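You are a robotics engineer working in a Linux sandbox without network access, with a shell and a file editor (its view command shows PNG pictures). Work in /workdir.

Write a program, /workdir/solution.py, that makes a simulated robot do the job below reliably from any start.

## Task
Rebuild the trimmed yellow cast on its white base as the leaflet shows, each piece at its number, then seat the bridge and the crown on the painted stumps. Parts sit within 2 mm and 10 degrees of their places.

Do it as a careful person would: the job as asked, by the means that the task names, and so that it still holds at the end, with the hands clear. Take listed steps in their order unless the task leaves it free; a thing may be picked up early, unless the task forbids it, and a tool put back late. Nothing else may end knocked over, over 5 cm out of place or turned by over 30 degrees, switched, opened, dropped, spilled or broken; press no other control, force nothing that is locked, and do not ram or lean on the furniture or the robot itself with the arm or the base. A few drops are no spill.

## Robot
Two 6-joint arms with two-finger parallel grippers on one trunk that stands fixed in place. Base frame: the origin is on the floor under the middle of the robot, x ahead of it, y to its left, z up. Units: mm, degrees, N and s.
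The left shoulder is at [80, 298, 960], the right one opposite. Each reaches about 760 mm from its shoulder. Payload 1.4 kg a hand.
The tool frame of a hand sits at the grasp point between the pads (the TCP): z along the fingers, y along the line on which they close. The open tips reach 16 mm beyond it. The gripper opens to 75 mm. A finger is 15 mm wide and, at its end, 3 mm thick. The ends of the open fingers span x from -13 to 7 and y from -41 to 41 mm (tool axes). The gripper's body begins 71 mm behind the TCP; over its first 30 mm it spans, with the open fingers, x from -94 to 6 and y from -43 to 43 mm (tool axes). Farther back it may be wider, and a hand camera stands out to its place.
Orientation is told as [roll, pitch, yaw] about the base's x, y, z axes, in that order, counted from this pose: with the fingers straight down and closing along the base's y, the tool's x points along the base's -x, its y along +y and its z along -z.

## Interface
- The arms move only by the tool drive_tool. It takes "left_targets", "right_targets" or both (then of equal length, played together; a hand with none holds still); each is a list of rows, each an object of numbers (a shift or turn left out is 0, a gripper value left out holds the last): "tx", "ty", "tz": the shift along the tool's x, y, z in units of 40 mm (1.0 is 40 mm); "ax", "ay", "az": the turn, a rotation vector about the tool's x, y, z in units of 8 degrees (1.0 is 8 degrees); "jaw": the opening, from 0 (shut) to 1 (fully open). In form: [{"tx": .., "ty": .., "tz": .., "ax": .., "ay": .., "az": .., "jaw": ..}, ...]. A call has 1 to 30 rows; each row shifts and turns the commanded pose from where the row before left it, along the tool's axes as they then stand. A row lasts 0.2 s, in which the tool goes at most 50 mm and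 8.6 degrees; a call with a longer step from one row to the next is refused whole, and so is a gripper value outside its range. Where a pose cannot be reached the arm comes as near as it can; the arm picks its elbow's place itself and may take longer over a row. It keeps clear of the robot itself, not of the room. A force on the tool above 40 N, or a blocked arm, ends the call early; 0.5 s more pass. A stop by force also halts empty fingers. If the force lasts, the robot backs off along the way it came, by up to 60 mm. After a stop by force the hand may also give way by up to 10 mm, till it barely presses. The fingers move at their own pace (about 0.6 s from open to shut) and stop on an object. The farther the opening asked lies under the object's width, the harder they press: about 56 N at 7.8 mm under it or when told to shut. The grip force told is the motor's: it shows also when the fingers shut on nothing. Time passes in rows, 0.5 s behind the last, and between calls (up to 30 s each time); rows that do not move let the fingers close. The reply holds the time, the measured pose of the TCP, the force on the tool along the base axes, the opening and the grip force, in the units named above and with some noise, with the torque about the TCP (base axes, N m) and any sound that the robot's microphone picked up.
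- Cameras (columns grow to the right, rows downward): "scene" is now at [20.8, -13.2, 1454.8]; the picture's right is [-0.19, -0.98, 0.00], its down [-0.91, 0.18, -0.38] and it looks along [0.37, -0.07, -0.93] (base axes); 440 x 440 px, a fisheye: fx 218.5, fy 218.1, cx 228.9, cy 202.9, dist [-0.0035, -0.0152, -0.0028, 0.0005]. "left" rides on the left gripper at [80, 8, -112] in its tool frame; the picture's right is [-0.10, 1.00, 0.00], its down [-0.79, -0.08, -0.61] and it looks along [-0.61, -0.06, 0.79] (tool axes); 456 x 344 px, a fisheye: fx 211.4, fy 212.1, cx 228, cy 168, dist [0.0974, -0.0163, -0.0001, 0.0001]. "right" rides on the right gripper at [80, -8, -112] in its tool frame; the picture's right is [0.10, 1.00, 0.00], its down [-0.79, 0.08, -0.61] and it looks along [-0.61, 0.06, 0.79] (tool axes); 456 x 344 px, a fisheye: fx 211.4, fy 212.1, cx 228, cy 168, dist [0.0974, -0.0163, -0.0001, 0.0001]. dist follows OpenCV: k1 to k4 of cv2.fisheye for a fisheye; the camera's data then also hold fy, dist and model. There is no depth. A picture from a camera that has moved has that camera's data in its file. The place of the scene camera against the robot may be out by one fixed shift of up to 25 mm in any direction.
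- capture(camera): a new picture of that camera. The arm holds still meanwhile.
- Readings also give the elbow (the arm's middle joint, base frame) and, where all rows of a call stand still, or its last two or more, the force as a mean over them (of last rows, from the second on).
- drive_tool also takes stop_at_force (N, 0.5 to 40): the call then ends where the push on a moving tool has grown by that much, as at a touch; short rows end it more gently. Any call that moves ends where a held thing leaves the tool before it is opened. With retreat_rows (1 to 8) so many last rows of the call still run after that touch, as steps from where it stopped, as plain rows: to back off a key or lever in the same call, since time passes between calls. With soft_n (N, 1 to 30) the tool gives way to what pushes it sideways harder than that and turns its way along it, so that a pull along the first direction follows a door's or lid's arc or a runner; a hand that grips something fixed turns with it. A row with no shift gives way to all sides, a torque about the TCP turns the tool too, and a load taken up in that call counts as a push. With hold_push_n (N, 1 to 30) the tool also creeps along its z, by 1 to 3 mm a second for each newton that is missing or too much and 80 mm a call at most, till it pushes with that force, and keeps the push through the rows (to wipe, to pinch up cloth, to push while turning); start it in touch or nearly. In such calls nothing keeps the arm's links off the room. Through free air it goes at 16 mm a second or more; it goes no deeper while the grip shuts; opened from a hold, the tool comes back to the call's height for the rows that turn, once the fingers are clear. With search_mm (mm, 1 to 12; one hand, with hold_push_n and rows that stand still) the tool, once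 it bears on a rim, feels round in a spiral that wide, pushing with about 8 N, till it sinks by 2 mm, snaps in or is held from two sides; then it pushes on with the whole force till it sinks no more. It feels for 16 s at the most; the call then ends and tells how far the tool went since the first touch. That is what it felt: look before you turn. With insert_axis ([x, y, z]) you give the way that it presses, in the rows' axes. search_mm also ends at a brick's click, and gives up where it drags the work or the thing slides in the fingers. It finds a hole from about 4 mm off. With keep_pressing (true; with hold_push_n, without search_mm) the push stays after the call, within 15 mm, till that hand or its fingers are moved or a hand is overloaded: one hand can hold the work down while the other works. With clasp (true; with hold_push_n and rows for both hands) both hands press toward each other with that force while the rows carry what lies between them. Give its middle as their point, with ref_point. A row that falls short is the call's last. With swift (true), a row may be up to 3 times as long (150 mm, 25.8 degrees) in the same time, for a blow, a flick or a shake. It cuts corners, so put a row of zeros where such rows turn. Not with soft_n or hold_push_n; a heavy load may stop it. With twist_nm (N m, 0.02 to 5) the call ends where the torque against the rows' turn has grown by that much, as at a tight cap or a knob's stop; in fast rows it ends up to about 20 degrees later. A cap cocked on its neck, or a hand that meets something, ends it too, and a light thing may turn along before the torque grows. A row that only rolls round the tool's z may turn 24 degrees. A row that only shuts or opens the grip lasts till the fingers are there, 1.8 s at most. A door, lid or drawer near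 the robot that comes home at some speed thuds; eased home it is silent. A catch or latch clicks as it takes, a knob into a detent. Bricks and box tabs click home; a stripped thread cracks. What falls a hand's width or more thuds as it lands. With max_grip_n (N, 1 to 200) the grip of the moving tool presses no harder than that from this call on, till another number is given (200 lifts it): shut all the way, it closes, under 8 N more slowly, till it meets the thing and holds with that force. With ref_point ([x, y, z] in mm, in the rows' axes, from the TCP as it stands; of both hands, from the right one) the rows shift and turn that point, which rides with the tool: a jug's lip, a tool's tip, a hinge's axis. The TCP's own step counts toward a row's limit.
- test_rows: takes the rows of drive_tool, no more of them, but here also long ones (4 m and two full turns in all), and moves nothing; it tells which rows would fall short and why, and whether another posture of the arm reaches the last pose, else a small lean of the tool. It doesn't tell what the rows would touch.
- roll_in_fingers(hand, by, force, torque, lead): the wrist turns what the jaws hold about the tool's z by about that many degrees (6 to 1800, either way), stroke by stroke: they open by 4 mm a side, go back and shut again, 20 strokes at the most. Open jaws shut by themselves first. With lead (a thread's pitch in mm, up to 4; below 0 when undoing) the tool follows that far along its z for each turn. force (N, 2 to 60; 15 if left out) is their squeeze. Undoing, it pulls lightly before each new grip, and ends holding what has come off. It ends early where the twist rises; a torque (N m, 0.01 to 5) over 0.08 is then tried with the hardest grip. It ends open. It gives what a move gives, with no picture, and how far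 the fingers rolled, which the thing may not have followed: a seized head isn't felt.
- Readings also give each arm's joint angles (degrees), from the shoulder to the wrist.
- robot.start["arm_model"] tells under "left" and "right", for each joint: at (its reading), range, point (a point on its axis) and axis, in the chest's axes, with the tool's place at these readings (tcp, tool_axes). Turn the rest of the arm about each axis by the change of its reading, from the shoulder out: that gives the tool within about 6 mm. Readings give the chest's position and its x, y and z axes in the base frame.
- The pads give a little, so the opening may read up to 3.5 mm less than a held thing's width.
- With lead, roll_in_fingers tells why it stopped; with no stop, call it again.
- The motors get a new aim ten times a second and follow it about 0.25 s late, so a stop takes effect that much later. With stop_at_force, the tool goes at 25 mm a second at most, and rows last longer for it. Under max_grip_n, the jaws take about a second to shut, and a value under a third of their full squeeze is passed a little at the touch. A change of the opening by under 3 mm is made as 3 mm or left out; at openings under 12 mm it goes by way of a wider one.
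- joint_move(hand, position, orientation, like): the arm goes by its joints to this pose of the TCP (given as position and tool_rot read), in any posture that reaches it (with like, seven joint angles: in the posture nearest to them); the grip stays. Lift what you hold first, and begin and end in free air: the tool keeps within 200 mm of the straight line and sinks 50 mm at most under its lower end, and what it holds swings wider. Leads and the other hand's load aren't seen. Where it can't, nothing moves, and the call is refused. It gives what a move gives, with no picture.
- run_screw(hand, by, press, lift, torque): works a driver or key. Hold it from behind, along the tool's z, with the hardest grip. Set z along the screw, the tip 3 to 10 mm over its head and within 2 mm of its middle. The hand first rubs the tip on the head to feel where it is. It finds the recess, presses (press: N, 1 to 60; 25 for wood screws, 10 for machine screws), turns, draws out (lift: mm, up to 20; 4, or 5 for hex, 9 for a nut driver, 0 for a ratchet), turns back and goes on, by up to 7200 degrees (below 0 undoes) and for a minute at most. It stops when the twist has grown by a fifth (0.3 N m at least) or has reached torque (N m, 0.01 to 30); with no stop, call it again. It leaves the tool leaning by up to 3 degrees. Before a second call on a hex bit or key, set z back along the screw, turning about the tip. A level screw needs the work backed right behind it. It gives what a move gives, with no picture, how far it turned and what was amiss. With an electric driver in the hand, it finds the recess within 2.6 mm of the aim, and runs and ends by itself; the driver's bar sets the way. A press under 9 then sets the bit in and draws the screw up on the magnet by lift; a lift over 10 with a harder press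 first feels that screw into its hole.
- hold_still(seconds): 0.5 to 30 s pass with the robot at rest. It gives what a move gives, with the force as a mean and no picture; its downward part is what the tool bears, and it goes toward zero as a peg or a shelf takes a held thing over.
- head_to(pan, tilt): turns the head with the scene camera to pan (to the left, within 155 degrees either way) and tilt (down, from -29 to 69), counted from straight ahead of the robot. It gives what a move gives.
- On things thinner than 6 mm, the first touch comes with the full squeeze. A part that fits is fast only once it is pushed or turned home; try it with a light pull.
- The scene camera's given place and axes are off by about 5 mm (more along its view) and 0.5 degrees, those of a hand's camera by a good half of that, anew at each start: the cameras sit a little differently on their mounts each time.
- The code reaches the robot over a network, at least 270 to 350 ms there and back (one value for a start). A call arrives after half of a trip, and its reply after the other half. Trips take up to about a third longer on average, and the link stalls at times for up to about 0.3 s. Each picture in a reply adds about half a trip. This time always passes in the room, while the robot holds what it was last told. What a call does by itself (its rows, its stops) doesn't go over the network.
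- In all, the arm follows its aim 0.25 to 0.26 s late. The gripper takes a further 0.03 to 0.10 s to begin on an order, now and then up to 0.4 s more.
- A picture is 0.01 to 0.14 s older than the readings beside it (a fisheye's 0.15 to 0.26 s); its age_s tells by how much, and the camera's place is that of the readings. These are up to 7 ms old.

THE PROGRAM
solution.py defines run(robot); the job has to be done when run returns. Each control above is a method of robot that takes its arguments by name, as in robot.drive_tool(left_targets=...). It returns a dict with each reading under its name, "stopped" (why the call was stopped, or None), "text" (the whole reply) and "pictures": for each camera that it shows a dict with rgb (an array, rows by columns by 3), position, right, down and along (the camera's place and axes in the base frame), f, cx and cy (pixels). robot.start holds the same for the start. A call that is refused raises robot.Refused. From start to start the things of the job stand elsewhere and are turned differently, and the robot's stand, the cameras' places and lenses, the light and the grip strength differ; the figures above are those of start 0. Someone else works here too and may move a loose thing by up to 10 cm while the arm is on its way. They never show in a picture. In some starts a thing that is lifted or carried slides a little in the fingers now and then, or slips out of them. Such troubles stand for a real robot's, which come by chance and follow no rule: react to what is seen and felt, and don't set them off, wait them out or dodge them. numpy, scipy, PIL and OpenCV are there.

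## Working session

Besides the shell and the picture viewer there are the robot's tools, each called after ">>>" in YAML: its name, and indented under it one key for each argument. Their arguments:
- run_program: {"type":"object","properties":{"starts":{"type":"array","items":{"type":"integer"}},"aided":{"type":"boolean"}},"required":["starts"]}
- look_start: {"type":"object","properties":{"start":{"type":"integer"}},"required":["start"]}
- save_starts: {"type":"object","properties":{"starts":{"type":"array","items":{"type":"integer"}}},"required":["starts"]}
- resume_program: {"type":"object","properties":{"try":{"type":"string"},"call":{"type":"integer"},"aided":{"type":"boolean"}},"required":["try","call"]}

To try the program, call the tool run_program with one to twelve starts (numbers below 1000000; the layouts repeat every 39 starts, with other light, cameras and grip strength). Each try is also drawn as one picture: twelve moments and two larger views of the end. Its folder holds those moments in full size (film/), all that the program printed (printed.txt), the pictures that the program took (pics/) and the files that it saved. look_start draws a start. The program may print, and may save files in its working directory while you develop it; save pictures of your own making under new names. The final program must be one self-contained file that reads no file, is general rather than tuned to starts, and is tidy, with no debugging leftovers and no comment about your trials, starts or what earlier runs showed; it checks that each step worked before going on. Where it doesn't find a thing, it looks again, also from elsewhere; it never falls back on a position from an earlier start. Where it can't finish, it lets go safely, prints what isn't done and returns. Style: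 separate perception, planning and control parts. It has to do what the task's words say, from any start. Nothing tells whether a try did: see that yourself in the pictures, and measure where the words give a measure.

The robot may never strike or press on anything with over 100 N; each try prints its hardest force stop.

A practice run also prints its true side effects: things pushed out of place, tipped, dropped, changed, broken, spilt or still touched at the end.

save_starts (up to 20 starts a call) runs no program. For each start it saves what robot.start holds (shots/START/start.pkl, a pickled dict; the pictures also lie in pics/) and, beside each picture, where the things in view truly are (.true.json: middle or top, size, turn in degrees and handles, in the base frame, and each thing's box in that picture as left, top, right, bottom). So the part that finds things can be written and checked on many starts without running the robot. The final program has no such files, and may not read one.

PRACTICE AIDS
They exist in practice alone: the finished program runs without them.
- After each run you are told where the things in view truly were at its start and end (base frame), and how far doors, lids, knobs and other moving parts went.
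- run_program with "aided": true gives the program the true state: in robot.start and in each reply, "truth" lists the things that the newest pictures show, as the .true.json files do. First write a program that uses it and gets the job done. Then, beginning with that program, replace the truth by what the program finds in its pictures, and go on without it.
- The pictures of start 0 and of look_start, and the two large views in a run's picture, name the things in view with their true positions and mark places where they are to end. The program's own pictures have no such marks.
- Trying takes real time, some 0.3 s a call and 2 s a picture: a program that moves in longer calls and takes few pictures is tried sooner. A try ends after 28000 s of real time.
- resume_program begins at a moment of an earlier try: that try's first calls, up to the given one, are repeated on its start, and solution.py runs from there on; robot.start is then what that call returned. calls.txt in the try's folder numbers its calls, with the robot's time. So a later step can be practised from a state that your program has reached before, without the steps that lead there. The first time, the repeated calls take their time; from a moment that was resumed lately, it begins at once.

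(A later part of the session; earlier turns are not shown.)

```bash
cd /workdir && cat src/50_room.py src/55_routes.py src/57_grips.py
```

```text
# ======================================================================================
# Planning: what stands in the way.
# ======================================================================================

def box_surface(low, high, spacing):
    """Points all over the faces of a box."""
    axes = [np.linspace(a, b, max(2, int(np.ceil((b - a) / spacing)) + 1)) for a, b in zip(low, high)]
    points = np.array(list(itertools.product(*axes)))
    return points[(np.isclose(points, low) | np.isclose(points, high)).any(1)]


HAND_BODY = np.vstack([box_surface((-94, -45, -88), (6, 45, -71), 18), box_surface((-94, -60, -130), (6, 60, -101), 30),
                       box_surface((-84, -40, -270), (-4, 40, -160), 45),
                       box_surface((62, -24, -132), (100, 24, -94), 16), box_surface((20, -12, -150), (50, 12, -125), 30)])
HAND_CORNERS = HAND_BODY[ConvexHull(HAND_BODY).vertices]


def finger_points(opening):
    """Points on the fingers, close together near the tips."""
    z = np.array([16, 13, 10, 6, 1, -5, -12, -21, -32, -45, -58.0])
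    cuts = np.array(FINGER_CUTS)[::-1]
    back, inner, outer = (np.interp(z, cuts[:, 0], cuts[:, k]) for k in (1, 2, 3))
    x = np.linspace(back, FINGER_FRONT + 0.5, 6)
    return np.vstack([np.stack(np.broadcast_arrays(x, side * (opening / 2 + y), z), -1).reshape(-1, 3)
                      for side in (-1, 1) for y in (inner, outer)])


def carried(poses, points):
    """Points of the tool at each of a stack of tool poses."""
    return points @ np.swapaxes(poses[..., :3, :3], -1, -2) + poses[..., None, :3, 3]


class Room:
    """The bench, the leaflet with the wall behind it, the base, the parts, the other clutter and the robot's trunk."""

    def __init__(self):
        self.leaflet, self.leaflet_doubt = None, 40.0
        self.base = None
        self.loose = {}
        self.seated = []
        self.survey = Survey()
        self.heights = self.wide_heights = np.full(GRID.shape[:2], CLUTTER)
        self.open_bench = np.zeros(GRID.shape[:2], bool)

    def map_heights(self, unknown=()):
        """Takes over the survey's heights, less the known parts; the unknown spots count as tall."""
        heights, racks = self.survey.heights(), self.survey.racks()
        self.open_bench = self.survey.bench()
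        for find in self.loose.values():
            outline = cv2.convexHull(np.c_[cell_of(apply(find.pose, find.part.hull))][:, ::-1].astype(np.int32))
            under = cv2.dilate(cv2.fillConvexPoly(np.zeros(heights.shape, np.uint8), outline, 1), disc(2)) > 0
            self.survey.cleared[under] = np.where(racks[under] | find.racked, RACK_TOP, 0)
        heights = np.minimum(heights, self.survey.cleared)
        self.open_bench |= self.survey.cleared == 0
        for spot in unknown:
            under = np.linalg.norm(GRID[..., :2] - spot[:2], axis=2) < 20
            heights[under] = np.maximum(heights[under], 36)
            self.open_bench &= ~under
        heights[self.from_base(GRID) < 3] = 0
        heights[self.from_leaflet(GRID + [0, 0, 10]) + self.leaflet_doubt < 3] = 0
        heights = ndimage.grey_opening(np.float32(heights), 2)
        self.heights, self.wide_heights = cv2.dilate(heights, disc(1)), cv2.dilate(heights, disc(5))

    def bodies(self, ignore=None):
        """The shapes and poses of the parts, but for one."""
        return ([(find.part.shape, find.pose) for find in self.loose.values() if find.part is not ignore]
                + [(part.shape, self.base @ part.seat) for part in self.seated if part is not ignore])

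    def from_leaflet(self, points):
        x, y, z = np.moveaxis(apply(inverse(self.leaflet), points), -1, 0)
        slope = np.radians(LEAFLET_LEAN)
        face = (z - 7.5) * np.sin(slope) - y * np.cos(slope)
        board = np.maximum.reduce([np.abs(x) - LEAFLET_WIDTH / 2, face, -y - 3, z - 7.5 - LEAFLET_LENGTH * np.cos(slope)])
        return np.minimum(board, LEAFLET_DEPTH - 20 - y) - self.leaflet_doubt

    def from_base(self, points):
        x, y, z = np.moveaxis(apply(inverse(self.base), points), -1, 0)
        return np.maximum(np.hypot(x, y) - 52, z)

    @staticmethod
    def from_trunk(points):
        return np.maximum(points[..., 0] - 165, points[..., 2] - 920)

    def distances(self, points, ignore=None, wide=False):
        """About how far each point is from everything but the ignored part."""
        heights = self.wide_heights if wide else self.heights
        distance = np.minimum.reduce([points[..., 2] - BENCH - heights[cell_of(points)],
                                      self.from_leaflet(points), self.from_base(points), self.from_trunk(points)])
        low = points[..., 2] < BENCH + BASE_HEIGHT + 45
        points, nearest = points[low], distance[low]
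        for shape, pose in self.bodies(ignore):
            near = ((points - pose[:3, 3]) ** 2).sum(-1) < 48 ** 2
            if near.any():
                local = apply(inverse(pose), points[near])
                inside = [(local @ planes[:, :3].T + planes[:, 3]).max(1) for planes in shape.planes]
                nearest[near] = np.minimum(nearest[near], np.min(inside, 0))
        distance[low] = nearest
        return distance

    def clearance(self, poses, opening, ignore=None, load=None):
        """For tool poses: the room left to the hand's body, and to its fingers and their load."""
        fingers = finger_points(opening) if load is None else np.vstack([finger_points(opening), load])
        return [self.distances(carried(poses, points), ignore, wide).min(-1) for points, wide in ((HAND_BODY, True), (fingers, False))]


# ======================================================================================
# Planning: routes, and places to look from.
# ======================================================================================

def upright_tool(yaw, pitch, roll=0.0):
    """A stack of tool poses at the origin, turned from fingers-down by angles in degrees."""
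    yaw, pitch, roll = np.radians(np.broadcast_arrays(yaw, pitch, roll))
    poses = np.tile(np.eye(4), yaw.shape + (1, 1))
    poses[..., :3, :3] = rotations(2, yaw) @ rotations(1, pitch) @ rotations(0, roll) @ FINGERS_DOWN[:3, :3]
    return poses


def viewpoints(calibration, room, target, distances, aims, opening, slack=20.0):
    """The reachable, clear tool poses that show the target at those distances and aims.

    An aim is the angle from the tool's z toward the fingers, as seen from the camera.
    Returns their joints, and the cameras' places.
    """
    outward = np.degrees(np.arctan2(*(target - calibration.kinematics.root)[1::-1]))
    yaw, pitch, roll, distance, aim = (a.ravel() for a in np.meshgrid(
        outward + np.arange(-110, 111, 20), np.arange(-66, 13, 11), (-22, 0, 22), distances, np.radians(aims)))
    poses = upright_tool(yaw, pitch, roll)
    in_tool = calibration.mount[:3, 3] + distance[:, None] * np.c_[-np.sin(aim), 0 * aim, np.cos(aim)]
    poses[:, :3, 3] = target - np.einsum("nij,nj->ni", poses[:, :3, :3], in_tool)
    joints = calibration.joints_for(poses)
    keep = (calibration.kinematics.margin(joints) > 5) & (poses[:, 2, 3] > BENCH + 54)
    poses, joints = poses[keep], joints[keep]
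    keep = np.minimum(*room.clearance(poses, opening)) > slack
    return joints[keep], (poses[keep] @ calibration.mount)[:, :3, 3]


def posture_toward(calibration, room, target, distances, cost, slack):
    """The posture that shows a target from near by, and from the side that costs least, or None."""
    joints, cameras = viewpoints(calibration, room, target, distances, (5, 14), 0, slack)
    if not len(joints):
        return None
    return joints[np.argmin(cost(unit(cameras - target)) + np.linalg.norm(cameras - target, axis=1) / 250
                            + np.abs(joints[:, 4:] - [90, 0]).sum(1) / 1200)]


def calibration_posture(calibration, room, opening, tried, near):
    """A posture that shows the base: from afar a plain one, from near the one that is most unlike the others."""
    target = room.base[:3, 3]
    for distances in ((115, 150), (150, 190), (190, 240))[0 if near else 1:]:
        joints, cameras = viewpoints(calibration, room, target, distances, (10, 16), opening, 15 if near else 35)
        steep = unit(cameras - target)[:, 2]
        joints, steep = joints[steep > 0.6], steep[steep > 0.6]
        if len(joints) > 20:
            break
    if not len(joints):
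        raise Trouble("an arm cannot look at the base")
    weights = [2, 1, 1, 1.5, 1.5, 1]
    unlike = np.min([np.linalg.norm((joints - other) * weights, axis=1) for other in tried or [0]], 0)
    plain = 100 * steep - np.abs(joints[:, 4:] - [90, 0]).sum(1)
    return joints[np.argmax(unlike if near else np.minimum(unlike, 40) * 3 + plain)]


def route(calibration, room, start, goal, opening, load=None):
    """Waypoints of joints from start to goal that keep clear of the room, or None."""
    ends = calibration.tool(np.array([start, goal]))
    needed = np.minimum(15.0, np.minimum(*room.clearance(ends, opening, load=load)) - 1.5)

    def lowest(poses):
        return carried(poses, finger_points(opening) if load is None else load)[..., 2].min(-1)

    def raised(pose, rise, back):
        away = -room.leaflet[:3, 1] * back + [0, 0, rise]
        for drawn_in in (0, 25, 50, 90):
            joints = calibration.joints_for(shift(*(away - drawn_in * unit((pose[:3, 3] - calibration.kinematics.root) * [1, 1, 0]))) @ pose)
            if calibration.kinematics.margin(joints) > 0:
                break
        return joints

    def stretch(a, b, straight):
        joints = np.linspace(a, b, int(np.abs(b - a).max() / 2.5) + 2)
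        if straight:
            poses = calibration.tool(joints)
            poses[:, :3, 3] = np.linspace(poses[0, :3, 3], poses[-1, :3, 3], len(poses))
            joints = calibration.joints_for(poses)
        return joints[1:]

    lifts = [(0, 0), (22, 0), (45, 0), (80, 20), (130, 60), (60, 80), (190, 120)]
    for first, last in sorted(itertools.product(lifts, lifts), key=lambda pair: np.sum(pair)):
        up, over = raised(ends[0], *first), raised(ends[1], *last)
        for straight in (True, False) if load is not None else (False, True):
            path = np.vstack([stretch(start, up, False), stretch(up, over, straight), stretch(over, goal, False)])
            if calibration.kinematics.margin(path).min() < min(0, calibration.kinematics.margin(start) - 0.1):
                continue
            poses = calibration.tool(path)
            from_ends = np.linalg.norm(poses[:, None, :3, 3] - ends[:, :3, 3], axis=2)
            aside = np.linalg.norm(poses[:, None, :2, 3] - ends[:, :2, 3], axis=2)
            if (lowest(poses) < np.minimum((lowest(ends) - 2 + 0.3 * aside).min(1), BENCH + 44)).any():
                continue
            if (np.minimum(*room.clearance(poses, opening, load=load)) > np.minimum(needed + 0.15 * from_ends, 20).min(1)).all():
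                return path
    return None


# ======================================================================================
# Planning: how to grip a part, and where to put it down for another grip.
# ======================================================================================

PICK_PLAY, RELEASE_PLAY = 14.0, 9.0


@dataclass
class Grips:
    """Ways to hold a part: the tool's poses in the part's frame, the widths held, and how poor each grip is."""
    poses: np.ndarray
    widths: np.ndarray
    costs: np.ndarray

    def __getitem__(self, index):
        return Grips(self.poses[index], self.widths[index], self.costs[index])


def grips_across(part, frame):
    """The grips that close along the y axis of a frame on the part, rated by how the pads bear."""
    step, half, far = 0.5, 90, 1e5
    x, z = np.meshgrid(*[np.arange(-half, half + 1) * step] * 2, indexing="ij")
    faces = []
    for side in (1, -1):
        eye = apply(frame, (0, side * far, 0))
        distance, _ = part.shape.cast(eye, unit(apply(frame, np.c_[x.ravel(), 0 * x.ravel(), z.ravel()]) - eye))
        faces.append(np.maximum(far - distance, -99).reshape(x.shape).astype(np.float32))
    pad = np.array([(u, v) for v in np.arange(15.5, -4, -1.2) for u in np.arange(5.7, v - 21.7, -1.2)])
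    places = np.stack(np.meshgrid(*[np.arange(-10, 10.1, 1.0)] * 2, indexing="ij"), -1)
    found = []
    for angle, flip in itertools.product(np.arange(-180, 180, 7.5), (0, 180)):
        axes = turn("y", angle) @ turn("z", flip) @ FINGERS_DOWN
        points = places[:, :, None] + (pad - PAD_MIDDLE[::2]) @ axes[:3:2, :3:2].T
        cells = np.round(points / step).astype(int) + half
        heights = np.array([face[cells[..., 0], cells[..., 1]] for face in faces])
        tops = heights.max(-1)
        bearing = np.clip(1 - (tops[..., None] - heights) / 0.9, 0, 1) * (heights > -99)
        bearing /= bearing.sum(-1, keepdims=True) + 1e-9
        centres = bearing @ pad
        spreads = (np.einsum("sijp,pa,pb->sijab", bearing, pad, pad, optimize=True) - centres[..., None] * centres[..., None, :]).mean(0)
        apart = (centres[0] - centres[1])[..., None]
        skew = (apart * np.linalg.solve(spreads + 0.5 * np.eye(2), apart)).sum((-1, -2))
        size = np.maximum(np.linalg.det(spreads), 0) ** 0.25
        quality = (size + ndimage.minimum_filter(size, 3)) / 2 * np.exp(-1.2 * skew)
        for i, j in np.argwhere(quality > 0.5):
            tool = frame @ shift(places[i, j, 0], (tops[0, i, j] - tops[1, i, j]) / 2, places[i, j, 1]) @ axes @ shift(*-PAD_MIDDLE)
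            u, v = centres[:, i, j].mean(0)
            found.append((tool, tops[:, i, j].sum(), quality[i, j], apply(tool, (u, 0, v))))
    return found


def tip_heights(tools, widths):
    """The height of the lowest point of the open fingers."""
    return carried(tools, PAD_CORNERS)[..., 2].min(-1) - np.abs(tools[..., 2, 1]) * (widths + PICK_PLAY + 6) / 2


def fair_grips(tools, widths, floor):
    """Which tool poses come from above, close about level and keep the fingers over a floor."""
    return (tip_heights(tools, widths) > floor + 0.3) & (tools[:, 2, 2] < -0.55) & (np.abs(tools[:, 2, 1]) < 0.5)


@functools.lru_cache(maxsize=None)
def grips_of(part):
    """The fair grips of a part: across the arch, and along it or over its height."""
    body = shift(0, 0, 5)
    turns = [turn("z", 0), turn("z", 90)]
    if np.ptp(part.hull[:, 0]) > 20:
        turns = [turn("z", yaw) for yaw in (-16, -8, 0, 8, 16)] + [turn("x", 90)]
    poses, widths, quality, contacts = map(np.array, zip(*(grip for axes in turns for grip in grips_across(part, body @ axes))))
    fair = [fair_grips(pose @ poses, widths, 0.0) for pose in [shift(0, 0, -0.27 * part.entry)] + part.rests]
    usual = quality[fair[0] & (poses[:, 2, 2] < -0.9) & (np.abs(poses[:, 1, 1]) > 0.9)].max()
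    costs = 2.0 * np.maximum(np.log(usual / quality), -0.05) + 0.07 * np.linalg.norm(contacts - body[:3, 3], axis=1)
    classes = np.unique(poses[:, :3, :3].round(2).reshape(-1, 9), axis=0, return_inverse=True)[1].ravel()
    keep = np.zeros(len(costs), bool)
    for first, second in itertools.combinations_with_replacement(fair, 2):
        order = np.array([k for k in np.lexsort((costs, classes)) if first[k] and second[k] and costs[k] < 2.5], int)
        keep[order[np.arange(len(order)) - np.searchsorted(classes[order], classes[order]) < 4]] = True
    return Grips(poses, widths, costs)[keep]


def hover_rise(tools, part, pose):
    """How far over its grips of a lying or standing part the open hand is clear of it."""
    return apply(pose, part.hull)[:, 2].max() + 15 - carried(tools, PAD_CORNERS)[..., 2].min(-1)


def lifted(tools, rise):
    tools = np.array(tools)
    tools[..., 2, 3] += rise
    return tools


def landing_beside(part, seated):
    """A place in the frame of a part's seat where it lands flat, clear of the hole and of its neighbours."""
    if part not in PIECES:
        return np.array([0.0, -2.8])
    index, across = PIECES.index(part), np.zeros(3)
    for other, cut, way in ((index - 1, index, 1), (index + 1, index + 1, -1)):
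        if 0 <= other < len(PIECES) and PIECES[other] in seated:
            across += way * (inverse(part.seat) @ arch_pose(CUTS[cut]))[:3, 0]
    return (3.0 * across + [0, -3.0, 0])[:2]


def reach_costs(calibrations, tools, rises):
    """The strain on the arms at tool poses and at some heights over them."""
    costs = np.zeros((len(calibrations),) + tools.shape[:-2])
    for cost, calibration in zip(costs, calibrations):
        for rise in rises:
            joints = calibration.joints_for(lifted(tools, rise))
            margin = calibration.kinematics.margin(joints)
            strain = 0.06 * np.maximum(11 - margin, 0) + 0.02 * np.maximum(45 - joints[..., 2], 0) + np.abs(joints[..., 4] - 90) / 150
            cost[...] = np.maximum(cost, np.where(margin > 3, strain, np.inf))
    return costs


def add_crowding(room, part, costs, tools, openings, least, wanted):
    """Adds the cost of the room that the hand lacks to those of the costs that are finite."""
    live = np.flatnonzero(np.isfinite(costs).any(0))
    for opening in np.unique(np.round(openings[live] * 2)):
        some = live[np.round(openings[live] * 2) == opening]
        body, tips = room.clearance(tools[some], opening / 2, part)
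        costs[:, some] += np.where((body > 7) & (tips > least), 0.04 * np.maximum(16 - body, 0) + 0.3 * np.maximum(wanted - tips, 0), np.inf)


class Planner:
    """Finds the grip that takes a part to its seat, if need be by way of the bench and further grips.

    Costs come as arrays with a row for each arm and a column for each grip.
    """

    STAGE_COST, SEAT_HOVER = 3.0, 33.0

    def __init__(self, part, room, calibrations, shunned=()):
        self.part, self.room, self.calibrations, self.grips = part, room, calibrations, grips_of(part)
        self.own = np.tile(self.grips.costs, (len(calibrations), 1))
        for arm, grip in shunned:
            self.own[arm] += 0.8 * (np.einsum("nij,ij->n", self.grips.poses[:, :3, :3], grip[:3, :3]) > 2.9)
        self.finish = self.seat_costs(self.grips)
        self.stages, self.table, self.checked = [], np.zeros((0,) + self.own.shape), []
        self.unused_rests = [part.rests[:1], part.rests[1:6]]

    def seat_costs(self, grips):
        part, seat = self.part, self.room.base @ self.part.seat
        tools, hover = seat @ grips.poses, self.SEAT_HOVER + part.foot - part.seat[2, 3]
        sight = unit(carried(grips.poses, self.calibrations[0].mount[None, :3, 3] * [1, 0, 1])[:, 0])
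        slant, tilt = np.degrees(np.arccos(np.clip([sight[:, 2], -grips.poses[:, 2, 2]], -1, 1)))
        costs = reach_costs(self.calibrations, tools, (0, hover)) + 0.012 * tilt + 0.05 * np.maximum(np.abs(slant - 36) - 18, 0)
        costs[:, (tilt > 55) | (slant > 76) | (carried(tools, PAD_CORNERS)[..., 2].min(-1) < self.room.base[2, 3] + 2.2)] = np.inf
        short = 0.3 * part.entry
        add_crowding(self.room, self.part, costs, lifted(tools, short), grips.widths, -0.6, 1.5)
        add_crowding(self.room, self.part, costs, lifted(tools, short), grips.widths + RELEASE_PLAY, 0.5, 1.5)
        add_crowding(self.room, self.part, costs, lifted(tools, hover), grips.widths, 3, 0)
        return costs

    def rest_costs(self, grips, pose, floor, thorough=True):
        """The costs of gripping the part, or letting it go, where it rests at a pose."""
        tools = pose @ grips.poses
        costs = np.full((len(self.calibrations), len(tools)), np.inf)
        tips, fair = tip_heights(tools, grips.widths) - floor, fair_grips(tools, grips.widths, floor)
        fair[fair] = carried(tools[fair], HAND_CORNERS)[..., 2].min(-1) > BENCH + 7
        rise = hover_rise(tools[fair], self.part, pose)
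        costs[:, fair] = reach_costs(self.calibrations, tools[fair], (0, rise) if thorough else (rise,)) + 0.6 * (1 + tools[fair, 2, 2])
        if thorough:
            add_crowding(self.room, self.part, costs, lifted(tools, np.maximum(4 - tips, 0)), grips.widths + PICK_PLAY, 0.5, 3)
            add_crowding(self.room, self.part, costs, lifted(tools, 30), grips.widths + PICK_PLAY, 3, 0)
        return costs

    def add_stages(self, rests, near):
        """Adds the poses of those rests on clear spots of the bench to the places for a change of grip."""
        room_left = ndimage.distance_transform_edt(self.room.open_bench) * CELL
        for find in self.room.loose.values():
            if find.part is not self.part:
                room_left = np.minimum(room_left, np.linalg.norm(GRID[..., :2] - find.middle[:2], axis=2) - 15)
        reach = np.min([np.linalg.norm((GRID - c.kinematics.root)[..., :2], axis=2) for c in self.calibrations], 0)
        merit = np.minimum(room_left, 60) - 0.15 * np.maximum(reach - 420, 0) - 0.3 * np.maximum(290 - GRID[..., 0], 0)
        merit[room_left < 24] = -np.inf
        for _ in range(9):
            cell = np.unravel_index(merit.argmax(), merit.shape)
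            if not np.isfinite(merit[cell]):
                break
            spot = GRID[cell]
            merit[np.linalg.norm(GRID - spot, axis=2) < 55] = -np.inf
            way = np.linalg.norm(spot - near) + np.linalg.norm(spot - self.room.base[:3, 3])
            cost = self.STAGE_COST + way / 1000 + 0.01 * max(50 - room_left[cell], 0)
            self.stages += [(shift(*spot) @ turn("z", yaw) @ rest, cost) for rest in rests for yaw in range(0, 360, 20)]
        rows = [np.float32(self.rest_costs(self.grips, pose, BENCH, False)) for pose, _ in self.stages[len(self.table):]]
        self.table = np.array(list(self.table) + rows, np.float32).reshape((-1,) + self.own.shape)
        self.checked += [False] * len(rows)

    def values(self):
        """What is left to pay from each stage on, and from each grip on."""
        fees, value, onward = np.array([cost for _, cost in self.stages]), self.finish, np.zeros(0)
        for _ in range(3 if self.stages else 0):
            onward = fees + (self.table + np.float32(self.own + value)).min((1, 2))
            value = np.minimum(self.finish, (self.table + np.float32(onward)[:, None, None]).min(0))
        return onward, value

    def solve(self, near, choose):
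        """The first step of the cheapest plan; choose gives that step, its cost, and the stage that it leads to."""
        while True:
            for _ in range(40):
                onward, value = self.values()
                step, cost, stage = choose(onward, value)
                if not np.isfinite(cost) or stage is None or self.checked[stage]:
                    break
                self.table[stage], self.checked[stage] = self.rest_costs(self.grips, self.stages[stage][0], BENCH), True
            if cost < (np.inf if self.stages or not self.unused_rests else self.STAGE_COST + 1):
                return step
            if not self.unused_rests:
                raise Trouble("no grip takes the %s to its seat" % self.part.name)
            self.add_stages(self.unused_rests.pop(0), near)

    def first_grip(self, find):
        """The arm's index and the grip for a part where it was found."""
        floor = self.room.base[2, 3] if find.floor is None else find.floor
        start = self.own + self.rest_costs(self.grips, find.pose, floor)

        def choose(onward, value):
            arm, grip = np.unravel_index((start + value).argmin(), start.shape)
            staged = value[arm, grip] < self.finish[arm, grip]
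            return (arm, self.grips[grip]), (start + value)[arm, grip], (self.table[:, arm, grip] + onward).argmin() if staged else None

        return self.solve(find.middle, choose)

    def destination(self, arm, held, width, near, must_stage=False):
        """Where to put down a part that an arm holds, or None if it can go to its seat."""
        grip = Grips(inverse(held)[None], np.array([width]), np.zeros(1))
        direct = np.inf if must_stage else self.seat_costs(grip)[arm, 0]
        if np.isfinite(direct) and (not self.stages or direct < self.STAGE_COST):
            return None

        def choose(onward, _):
            best = (None, direct, None)
            for stage in np.argsort(onward):
                if onward[stage] >= best[1]:
                    break
                pose = self.stages[stage][0]
                if onward[stage] + self.rest_costs(grip, pose, BENCH, False)[arm, 0] < best[1]:
                    best = min(best, (pose, onward[stage] + self.rest_costs(grip, pose, BENCH)[arm, 0], stage), key=lambda item: item[1])
            return best

        return self.solve(near, choose)
```

```bash
cd /workdir && cat src/60_arm.py src/70_job.py
```

```text
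# ======================================================================================
# Control: one arm.
# ======================================================================================

class Arm:
    """Moves an arm along paths of joints, making up for their softness, friction and play."""

    STIFFNESS = np.array([80, 80, 80, 10, 10, 10.0])
    LAG = np.array([0.30, 0.72, 0.62, 0.55, 0.42, 0.40])
    SAG = np.array([0.0, 0.12, 0.08, -0.03, 0.0, 0.0])
    PLAY = np.array([0.24, 0.0, 0.0, 0.0, 0.05, 0.04])
    LEAST_STEP = np.array([0.18, 0.35, 0.40, 0.40, 0.32, 0.22])
    SCATTER = np.array([0.16, 0.17, 0.22, 0.17, 0.14, 0.12])

    def __init__(self, robot, hand):
        self.robot, self.hand = robot, hand
        self.calibration = Calibration(hand)
        self.kinematics = self.calibration.kinematics
        self.jaw = 1.0
        self.joints = None
        self._read(robot.start)
        self.command = self.kinematics.forward(self.motors)

    def _read(self, reply, passed=()):
        """Takes the motors' angles; the joints trail them through their play."""
        axes = Rotation.from_euler("xyz", reply[self.hand + "_tool_rot"], degrees=True).as_matrix()
        self.motors = self.kinematics.solve(make_pose(axes @ FINGERS_DOWN[:3, :3], reply[self.hand + "_position"]))
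        joints = self.motors if self.joints is None else self.joints
        for command in passed:
            joints = np.clip(joints, command - self.LAG - self.PLAY, command + self.LAG + self.PLAY)
        self.joints = np.clip(joints, self.motors - self.PLAY, self.motors + self.PLAY)
        self.opening = reply[self.hand + "_width"]
        self.reply = reply

    @property
    def tool(self):
        return self.calibration.tool(self.joints)

    @property
    def relaxed(self):
        """The command under which no joint is pulled from where it is."""
        return self.motors - self.SAG

    def reset_command(self):
        """Makes the commanded pose known again, by commanding the pose that is read."""
        command = self.kinematics.forward(self.relaxed)
        angles = Rotation.from_matrix(command[:3, :3] @ FINGERS_DOWN[:3, :3]).as_euler("xyz", degrees=True)
        self._read(self.robot.joint_move(hand=self.hand, position=command[:3, 3].tolist(), orientation=angles.tolist()))
        self.command = command

    def look(self):
        picture = Picture(self.robot.capture(camera=self.hand)["pictures"][self.hand], self.calibration.white)
        motors = self.kinematics.solve(picture.camera @ inverse(self.calibration.nominal_mount))
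        self.motors, self.joints = motors, np.clip(self.joints, motors - self.PLAY, motors + self.PLAY)
        picture.joints, picture.opening = self.joints, self.opening
        picture.camera = self.calibration.camera(self.joints)
        return picture

    def send(self, commands, **options):
        """Plays commanded joints, a row each, or more where the step is too long."""
        poses = [self.command]
        for pose in self.kinematics.forward(np.asarray(commands)):
            count = int(np.max(np.divide(separation(poses[-1], pose), (48, 8.2)))) + 1
            poses += [between(poses[-1], pose, (k + 1) / count) for k in range(count)]
        for first in range(0, len(poses) - 1, 30):
            batch, rows = poses[first:first + 31], []
            for last, pose in zip(batch, batch[1:]):
                twist = to_twist(inverse(last) @ pose)
                steps = np.r_[twist[:3] / 40, np.degrees(twist[3:]) / 8].tolist()
                rows.append(dict(zip(("tx", "ty", "tz", "ax", "ay", "az"), steps), jaw=self.jaw))
            reply = self.robot.drive_tool(**{self.hand + "_targets": rows}, **options)
            self._read(reply, () if reply["stopped"] else self.kinematics.solve(np.array(batch)))
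            self.command = batch[-1]
            if 'short' in reply['text']: say('SHORT', reply['text'][reply['text'].index('short')-60:][:160]) #DEV
            if reply["stopped"]:
                self.reset_command()
                raise Trouble("the %s arm was stopped: %s" % (self.hand, reply["stopped"]))

    def led(self, path):
        """The commands that draw the joints along a path, and the one that lets them rest at its end."""
        steps = np.diff(np.vstack([self.joints, path]), axis=0)
        share = np.abs(steps).max(1, keepdims=True) / (np.abs(steps).max(1).sum() + 1e-9)
        ways = np.tanh((steps / (share + 1e-9) / 0.2) ** 3)
        ends = path[-1] + self.PLAY * ways[-1] + (self.motors - self.joints) * (1 - np.abs(ways[-1]))
        return list(path + (self.LAG + self.PLAY) * ways + (self.motors - self.joints) * (1 - np.abs(ways)) - self.SAG), ends - self.SAG

    def paced(self, waypoints, speed):
        """Rows along straight stretches of joints, starting and ending gently; speed is in mm a row."""
        corners = np.vstack([self.joints, waypoints])
        fine = np.vstack([np.linspace(a, b, 12, endpoint=False) for a, b in zip(corners, corners[1:])] + [corners[-1:]])
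        poses = self.kinematics.forward(fine)
        moves = np.linalg.norm(np.diff(poses[:, :3, 3], axis=0), axis=1)
        turns = Rotation.from_matrix(poses[1:, :3, :3] @ poses[:-1, :3, :3].transpose(0, 2, 1)).magnitude()
        way = np.r_[0, np.cumsum(np.maximum(moves / speed, np.degrees(turns) / min(6.0, speed / 3)) + 1e-9)]
        count = int(np.ceil(way[-1])) + 2
        pace = np.minimum(1, np.minimum(np.arange(1, count + 1), np.arange(count, 0, -1)) / 3)
        marks = np.cumsum(pace) / pace.sum() * way[-1]
        return np.array([np.interp(marks, way, column) for column in fine.T]).T

    def glide(self, waypoints, speed=38, rest=1):
        if np.abs(self.kinematics.solve(self.command) - self.motors).max() > 7:
            self.reset_command()
        commands, end = self.led(self.paced(np.atleast_2d(waypoints), speed))
        self.send(commands + commands[-1:] + [end] * rest)

    def line_to(self, pose):
        return self.calibration.joints_for(np.array([between(self.tool, pose, f) for f in np.linspace(0, 1, 7)[1:]]))

    def slide(self, pose, speed=8):
        """Moves the tool straight to a pose, as far as the joints allow."""
        self.glide(np.clip(self.line_to(pose), self.kinematics.LOW, self.kinematics.HIGH), speed)

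    def rise(self, height, speed=7):
        self.slide(shift(0, 0, height) @ self.tool, speed)

    def relax(self):
        self.send([self.relaxed])

    def lower(self, pose):
        """Lowers the tool gently to about a pose, until it bears on something. Returns whether it does."""
        self.slide(shift(0, 0, -2) @ pose, 4)
        while self.tool[2, 3] > pose[2, 3] - 12:
            height = self.tool[2, 3]
            self.slide(make_pose(pose[:3, :3], (*pose[:2, 3], height - 5)), 4)
            note(kind='lower',z=height-pose[2,3],moved=height-self.tool[2,3]) #DEV
            if height - self.tool[2, 3] < 1.8:
                return True
        return False

    def set_fingers(self, opening, rows=3, **options):
        self.jaw = float(np.clip(opening / FULL_OPENING, 0, 1))
        self.send([self.relaxed] * rows, **options)

    def jacobian(self, point):
        return self.kinematics.jacobian(self.joints + self.calibration.offsets(self.joints), point)

    def load(self, force, point):
        """What to add to a command so that a point of the tool pushes down with a force (N)."""
        return np.degrees(np.degrees(self.jacobian(point)[2]) / 1000 * -force / self.STIFFNESS)

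    def miss(self, pose, point):
        """The shift (mm) and the turn (degrees) that a point of the tool lacks to be at a pose."""
        change = change_between(self.tool @ shift(*point), pose @ shift(*point))
        return np.r_[change[:3], np.degrees(change[3:])]

    def small_step(self, change, point, weights, moving=(0, 0, 0, 0, 0, 0)):
        """The joints' step that best gives a point of the tool a small shift (mm) and turn (degrees).

        A joint either sticks or slips by some tenths of a degree, so only those move that help,
        besides those that are moving anyway. The first joint has too much play to be of use.
        """
        jacobian, wanted = np.asarray(weights)[:, None] * self.jacobian(point), np.asarray(weights) * change
        best = (np.inf, np.zeros(6))
        for chosen in itertools.product((False,), *[(False, True)] * 5):
            chosen = np.logical_or(chosen, moving)
            columns, step = jacobian[:, chosen], np.zeros(6)
            step[chosen] = np.linalg.solve(columns.T @ columns + 0.05 * np.eye(chosen.sum()), columns.T @ wanted)
            doubt = np.hypot(0.7 * self.SCATTER, np.maximum(self.LEAST_STEP - np.abs(step), 0)) * (chosen & ~np.array(moving, bool))
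            spread = jacobian * doubt * np.array([1, 1, 0 if any(moving) else 1, 1, 1, 1])[:, None]
            cost = ((wanted - jacobian @ step) ** 2).sum() + (spread ** 2).sum()
            if cost < best[0]:
                best = (cost, step)
        return best[1]

    def stepped(self, step):
        """The commands that draw the joints by a small step, and that let them rest there."""
        way = np.sign(step)
        rest = np.where(way == 0, self.motors, self.joints + step + self.PLAY * way) - self.SAG
        return rest + self.LAG * way, rest

    def nudge(self, change, point, weights):
        """One small step toward a shift and a turn of a point of the tool."""
        drawn, rest = self.stepped(self.small_step(change, point, weights))
        self.send([(self.relaxed + drawn) / 2] + [drawn] * 3 + [rest])

    def peck(self, change, point, bearing):
        """Moves a point of the tool over a surface and sets it down with a light push; the shoulder does the lifting."""
        shoulder = np.eye(6)[1]
        step = self.small_step(change, point, (1, 1, 3, 0.25, 0.25, 0.25), shoulder)
        up = shoulder / self.jacobian(point)[2, 1]
        lead = np.sign(up) * self.LAG
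        drawn, rest = self.stepped(step * (1 - shoulder))
        landing = rest + step * shoulder - lead
        rows = [self.relaxed + 2 * up + lead] * 2 if bearing else []
        high = step * shoulder + 2 * up + lead if bearing else 0
        self.send(rows + [drawn + high] * 2 + [rest + high] + [landing - 1.5 * up] * 2
                  + [landing + self.load(force, point) for force in (1.5, 3, 3, 3)])

    def press(self, force, point, shake=1.0):
        """Pushes down at a point of the tool, and shakes the wrist a little so that nothing jams."""
        pushing = self.relaxed + self.load(force, point)
        sways = [(0, 0, 0, *shake * size * np.array([np.cos(a), np.sin(a), np.cos(2 * a)]))
                 for a, size in zip(np.arange(8) * np.pi / 2, (1, 1, 1, 1, 0.7, 0.7, 0.4, 0.4))]
        self.send([(self.relaxed + pushing) / 2, pushing] + [pushing + sway for sway in sways] + [pushing])


# ======================================================================================
# Control: getting to know the bench.
# ======================================================================================

class Workplace:
    """The two arms and what is known of the bench. One arm works while the other is parked."""

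    PARKED = {"left": shift(215, 320, 1010) @ FINGERS_DOWN, "right": shift(215, -340, 1010) @ FINGERS_DOWN}

    def __init__(self, robot):
        self.robot = robot
        self.arms = [Arm(robot, hand) for hand in ("left", "right")]
        self.room = Room()
        self.active = None

    def travel(self, arm, goal, load=None):
        if self.active not in (None, arm):
            self.park(self.active)
        self.active = arm
        opening = arm.jaw * FULL_OPENING if load is None else arm.opening
        waypoints = route(arm.calibration, self.room, arm.joints, goal, opening, load)
        if waypoints is None:
            note(kind='noway',state=pickle.dumps((arm.calibration,self.room,arm.joints,goal,opening,load))) if len([e for e in LOG if e['kind']=='noway'])<2 else 0 #DEV
            raise Trouble("no clear way for the %s arm" % arm.hand)
        arm.glide(waypoints, 38 if load is None else 24, rest=2)

    def park(self, arm):
        self.travel(arm, arm.kinematics.solve(self.PARKED[arm.hand]))
        self.active = None

    def view(self, arm, ignore=None, steadiness=(1e-3, 1e-3)):
        """Takes a picture with a hand's camera; the fingers and the loose parts, but for one, may hide things in it."""
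        picture = arm.look()
        parts = [(part.shape, find.pose) for part, find in self.room.loose.items() if part is not ignore]
        return View(picture, picture.camera, [(fingers(arm.opening), arm.tool)] + parts, information(*steadiness))

    def overview(self):
        """Parks the arms, and finds the base and the leaflet roughly with the head's camera."""
        for arm in self.arms:
            arm.reset_command()
            arm.glide(arm.line_to(self.PARKED[arm.hand]))
        for pan, tilt in ((0, 58), (20, 50), (-20, 66)):
            self.robot.head_to(pan=pan, tilt=tilt)
            picture = Picture(self.robot.capture(camera="scene")["pictures"]["scene"])
            centre = find_white_disc(picture, (500, 0), (300, 400))
            if centre is not None:
                self.room.base = shift(*centre[:2], BENCH + BASE_HEIGHT)
                self.room.leaflet = find_leaflet([picture], centre, 300, (-90, 90))
            if self.room.leaflet is not None:
                return
        raise Trouble("the base or the leaflet is not to be seen")

    def calibrate(self):
        """Shows each arm the base, and its own fingers, until their places are known."""
        sightings, pictures = [], []
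        for arm in self.arms:
            tried, own, gains = [], [], []
            for _ in range(14):
                seen = sum(s.calibration is arm.calibration for s in sightings)
                arm.jaw = 0.0 if seen > 1 and arm.calibration.fingers else 1.0
                tried.append(calibration_posture(arm.calibration, self.room, arm.jaw * FULL_OPENING, tried, seen > 1))
                self.travel(arm, tried[-1])
                own.append(arm.look())
                if arm.jaw:
                    sight_fingers(arm.calibration, own)
                own[-1].camera = arm.calibration.camera(arm.joints)
                view = View(own[-1], own[-1].camera, [(fingers(arm.opening), arm.tool)])
                fit = find_base(view, self.room.base[:3, 3], 25 if seen else 60)
                if fit is None:
                    continue
                gains.append(white_gains(view.picture, fit.pose))
                sightings.append(Sighting(arm.calibration, view, fit))
                base, misfit = calibrate(sightings)
                self.room.leaflet = shift(*(base - self.room.base)[:3, 3]) @ self.room.leaflet
                self.room.base = base
                if sum(s.calibration is arm.calibration for s, m in zip(sightings, misfit) if m < 9) >= 7:
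                    break
            else:
                raise Trouble("the %s camera does not see the base well" % arm.hand)
            arm.calibration.white = np.median(gains, 0)
            pictures += [(arm, picture.balanced(arm.calibration.white)) for picture in own]
            for owner, picture in pictures:
                picture.camera = owner.calibration.camera(picture.joints)
            leaflet = find_leaflet([p for _, p in pictures], self.room.leaflet[:3, 3], 60, heading(self.room.leaflet) + np.array([-8, 8]))
            if leaflet is not None:
                self.room.leaflet, self.room.leaflet_doubt = leaflet, 8.0 if arm is self.arms[-1] else 15.0
        for _, picture in pictures:
            self.room.survey.add(picture)

    def survey(self, turned=0.0):
        """Looks over the bench in front of the leaflet with both hands' cameras."""
        middle = apply(inverse(self.room.leaflet), self.room.base[:3, 3])[0]
        targets = [apply(self.room.leaflet, (middle + x, y, 0)) for x, y in ((-170, -260), (-170, -90), (0, -90), (0, -270), (190, -260), (190, -90))]
        for arm in sorted(self.arms, key=lambda arm: arm is not self.active):
            arm.jaw = 0.0
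            for target in targets:
                outward = unit((target - arm.kinematics.root) * [1, 1, 0])
                side = unit(apply(turn("z", turned), -0.45 * outward) + [0, 0, 1])
                joints = posture_toward(arm.calibration, self.room, target, (200, 240, 290), lambda sides: -sides @ side, 25)
                if joints is not None:
                    self.travel(arm, joints)
                    self.room.survey.add(arm.look())

    def close_view(self, point, cost):
        """A near view of a point, from the side that costs least; cost rates unit vectors toward the camera."""
        options = []
        for arm in self.arms:
            joints = posture_toward(arm.calibration, self.room, point, (100, 120, 145, 180), cost, 14)
            if joints is not None:
                sight = arm.calibration.camera(joints)[:3, 3] - point
                options.append((cost(unit(sight)) + np.linalg.norm(sight) / 250 + 0.12 * (arm is not self.active), arm, joints))
        if not options:
            raise Trouble("no arm can look at %s" % np.round(point))
        _, arm, joints = min(options, key=lambda option: option[0])
        arm.jaw = 0.0
        self.travel(arm, joints)
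        return self.view(arm, None, (2.5, 1.0))

    def recognise(self, parts, views, point):
        """The likely finds at a point, on whatever may bear a part there."""
        survey, racks = self.room.survey, self.room.survey.racks()
        on_rack, near_rack = racks[cell_of(point)], cv2.dilate(np.uint8(racks), disc(5))[cell_of(point)]
        bearers = [(True, BENCH + RACK_TOP), (False, BENCH), (False, BENCH + RACK_TOP)] if near_rack else [(False, BENCH)]
        if near_rack and not on_rack:
            bearers[:2] = bearers[1::-1]
        finds = []
        for racked, floor in bearers:
            along = survey.rack_heading(point) if racked else None
            yaws = range(0, 360, 12) if along is None else (along, along + 180)
            finds += [find for find in identify(parts, views, point, racked, floor, yaws)
                      if find.part is not CROWN or along is None or find.pose[:2, 0] @ turn("z", along)[:2, 0] > 0]
            if max((find.score for find in finds), default=0) > 1.0:
                break
        return sorted(finds, key=lambda find: -find.score)

    def examine(self, parts, point):
        """Looks at a spot from several sides, until it is plain which of the parts lies there and how."""
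        views, finds = [], []
        for count in range(4):
            sides = [unit(view.camera[:3, 3] - point) for view in views]
            face = finds[0].pose[:3, 1] if finds and parts[0].material == "yellow" else None
            if face is not None and max(abs(face @ side) for side in sides) > 0.55:
                face = None
            try:
                views.append(self.close_view(point, lambda d: np.abs(d[..., 2] - 0.65) + sum(np.maximum(d @ side - 0.4, 0) for side in sides)
                                             + (0 if face is None else 3 * np.maximum(0.7 - np.abs(d @ face), 0))))
            except Trouble:
                break
            finds = self.recognise(parts, views, point)
            note(kind='examine',views=[(np.uint8(np.clip(v.picture.rgb,0,255)),v.camera,v.picture.opening,v.others[0][1]) for v in views[-1:]],point=point,racked=bool(finds) and finds[0].racked,finds=[(f.part.name,f.pose,f.score) for f in finds],count=count,parts=[p.name for p in parts]) #DEV
            if not finds or finds[0].score < (0.75 if count else 0.55):
                break
            point = finds[0].middle
            rivals = [find.score for find in finds if find.part is not finds[0].part or separation(find.pose, finds[0].pose)[1] > 40]
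            if count and (parts[0].material != "yellow" or finds[0].score - max(rivals, default=0) > 0.08):
                break
        for view in views:
            self.room.survey.add(view.picture)
        return finds[0] if finds and finds[0].score > 0.9 else None

    def find_parts(self):
        """Keeps the finds that the survey bears out, and examines its other spots until no part is missing."""
        def explains(find, material, spot):
            reach = np.linalg.norm(apply(find.pose, find.part.hull)[:, :2] - spot[:2], axis=1).min()
            return reach < (14 if material == find.part.material else 20 * (material == "porcelain"))

        room = self.room
        spots = [(material, spot) for material in ("yellow", "porcelain") for spot in room.survey.spots(material)
                 if room.from_base(spot) > -2 and room.from_leaflet(spot) + room.leaflet_doubt > 8]
        note(kind='spots',spots=list(spots)) #DEV
        room.loose = {part: find for part, find in room.loose.items() if any(explains(find, *spot) for spot in spots if spot[0] == part.material)}
        while spots:
            missing = [part for part in PARTS if part not in room.loose and part not in room.seated]
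            spots = [spot for spot in spots if not any(explains(find, *spot) for find in room.loose.values())
                     and any(part.material == spot[0] for part in missing)]
            room.map_heights([spot for _, spot in spots])
            if spots:
                material, spot = spots.pop(0)
                find = self.examine([part for part in missing if part.material == material], spot)
                if find:
                    room.loose[find.part] = find
        room.map_heights()

    def find_cast(self):
        """Finds the base anew, near where it was."""
        room = self.room
        for half, distances in ((40, (150, 190)), (130, (230, 280)), (130, (190, 240))):
            for arm in sorted(self.arms, key=lambda arm: arm is not self.active):
                joints = posture_toward(arm.calibration, room, room.base[:3, 3], distances, lambda sides: -sides[..., 2], 35)
                if joints is not None:
                    self.travel(arm, joints)
                    view = self.view(arm)
                    fit = track_base(view, room.base, room.seated)
                    fit = fit if fit.support > 0.7 else find_base(view, room.base[:3, 3], half, room.seated)
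                    if fit is not None:
                        room.base = shift(*fit.pose[:2, 3], BENCH + BASE_HEIGHT) @ turn("z", heading(fit.pose))
                        return
        raise Trouble("the base is not to be seen")

    def seek(self, part):
        """Surveys the bench anew, from other sides, until a part is found."""
        for turns in ((40, -40), (0, 80, -80)):
            self.room.survey = Survey()
            self.find_cast()
            for turned in turns:
                self.survey(turned)
            self.find_parts()
            if part in self.room.loose:
                return self.room.loose[part]
            self.room.loose = {}
        raise Trouble("the %s is not to be found" % part.name)
```

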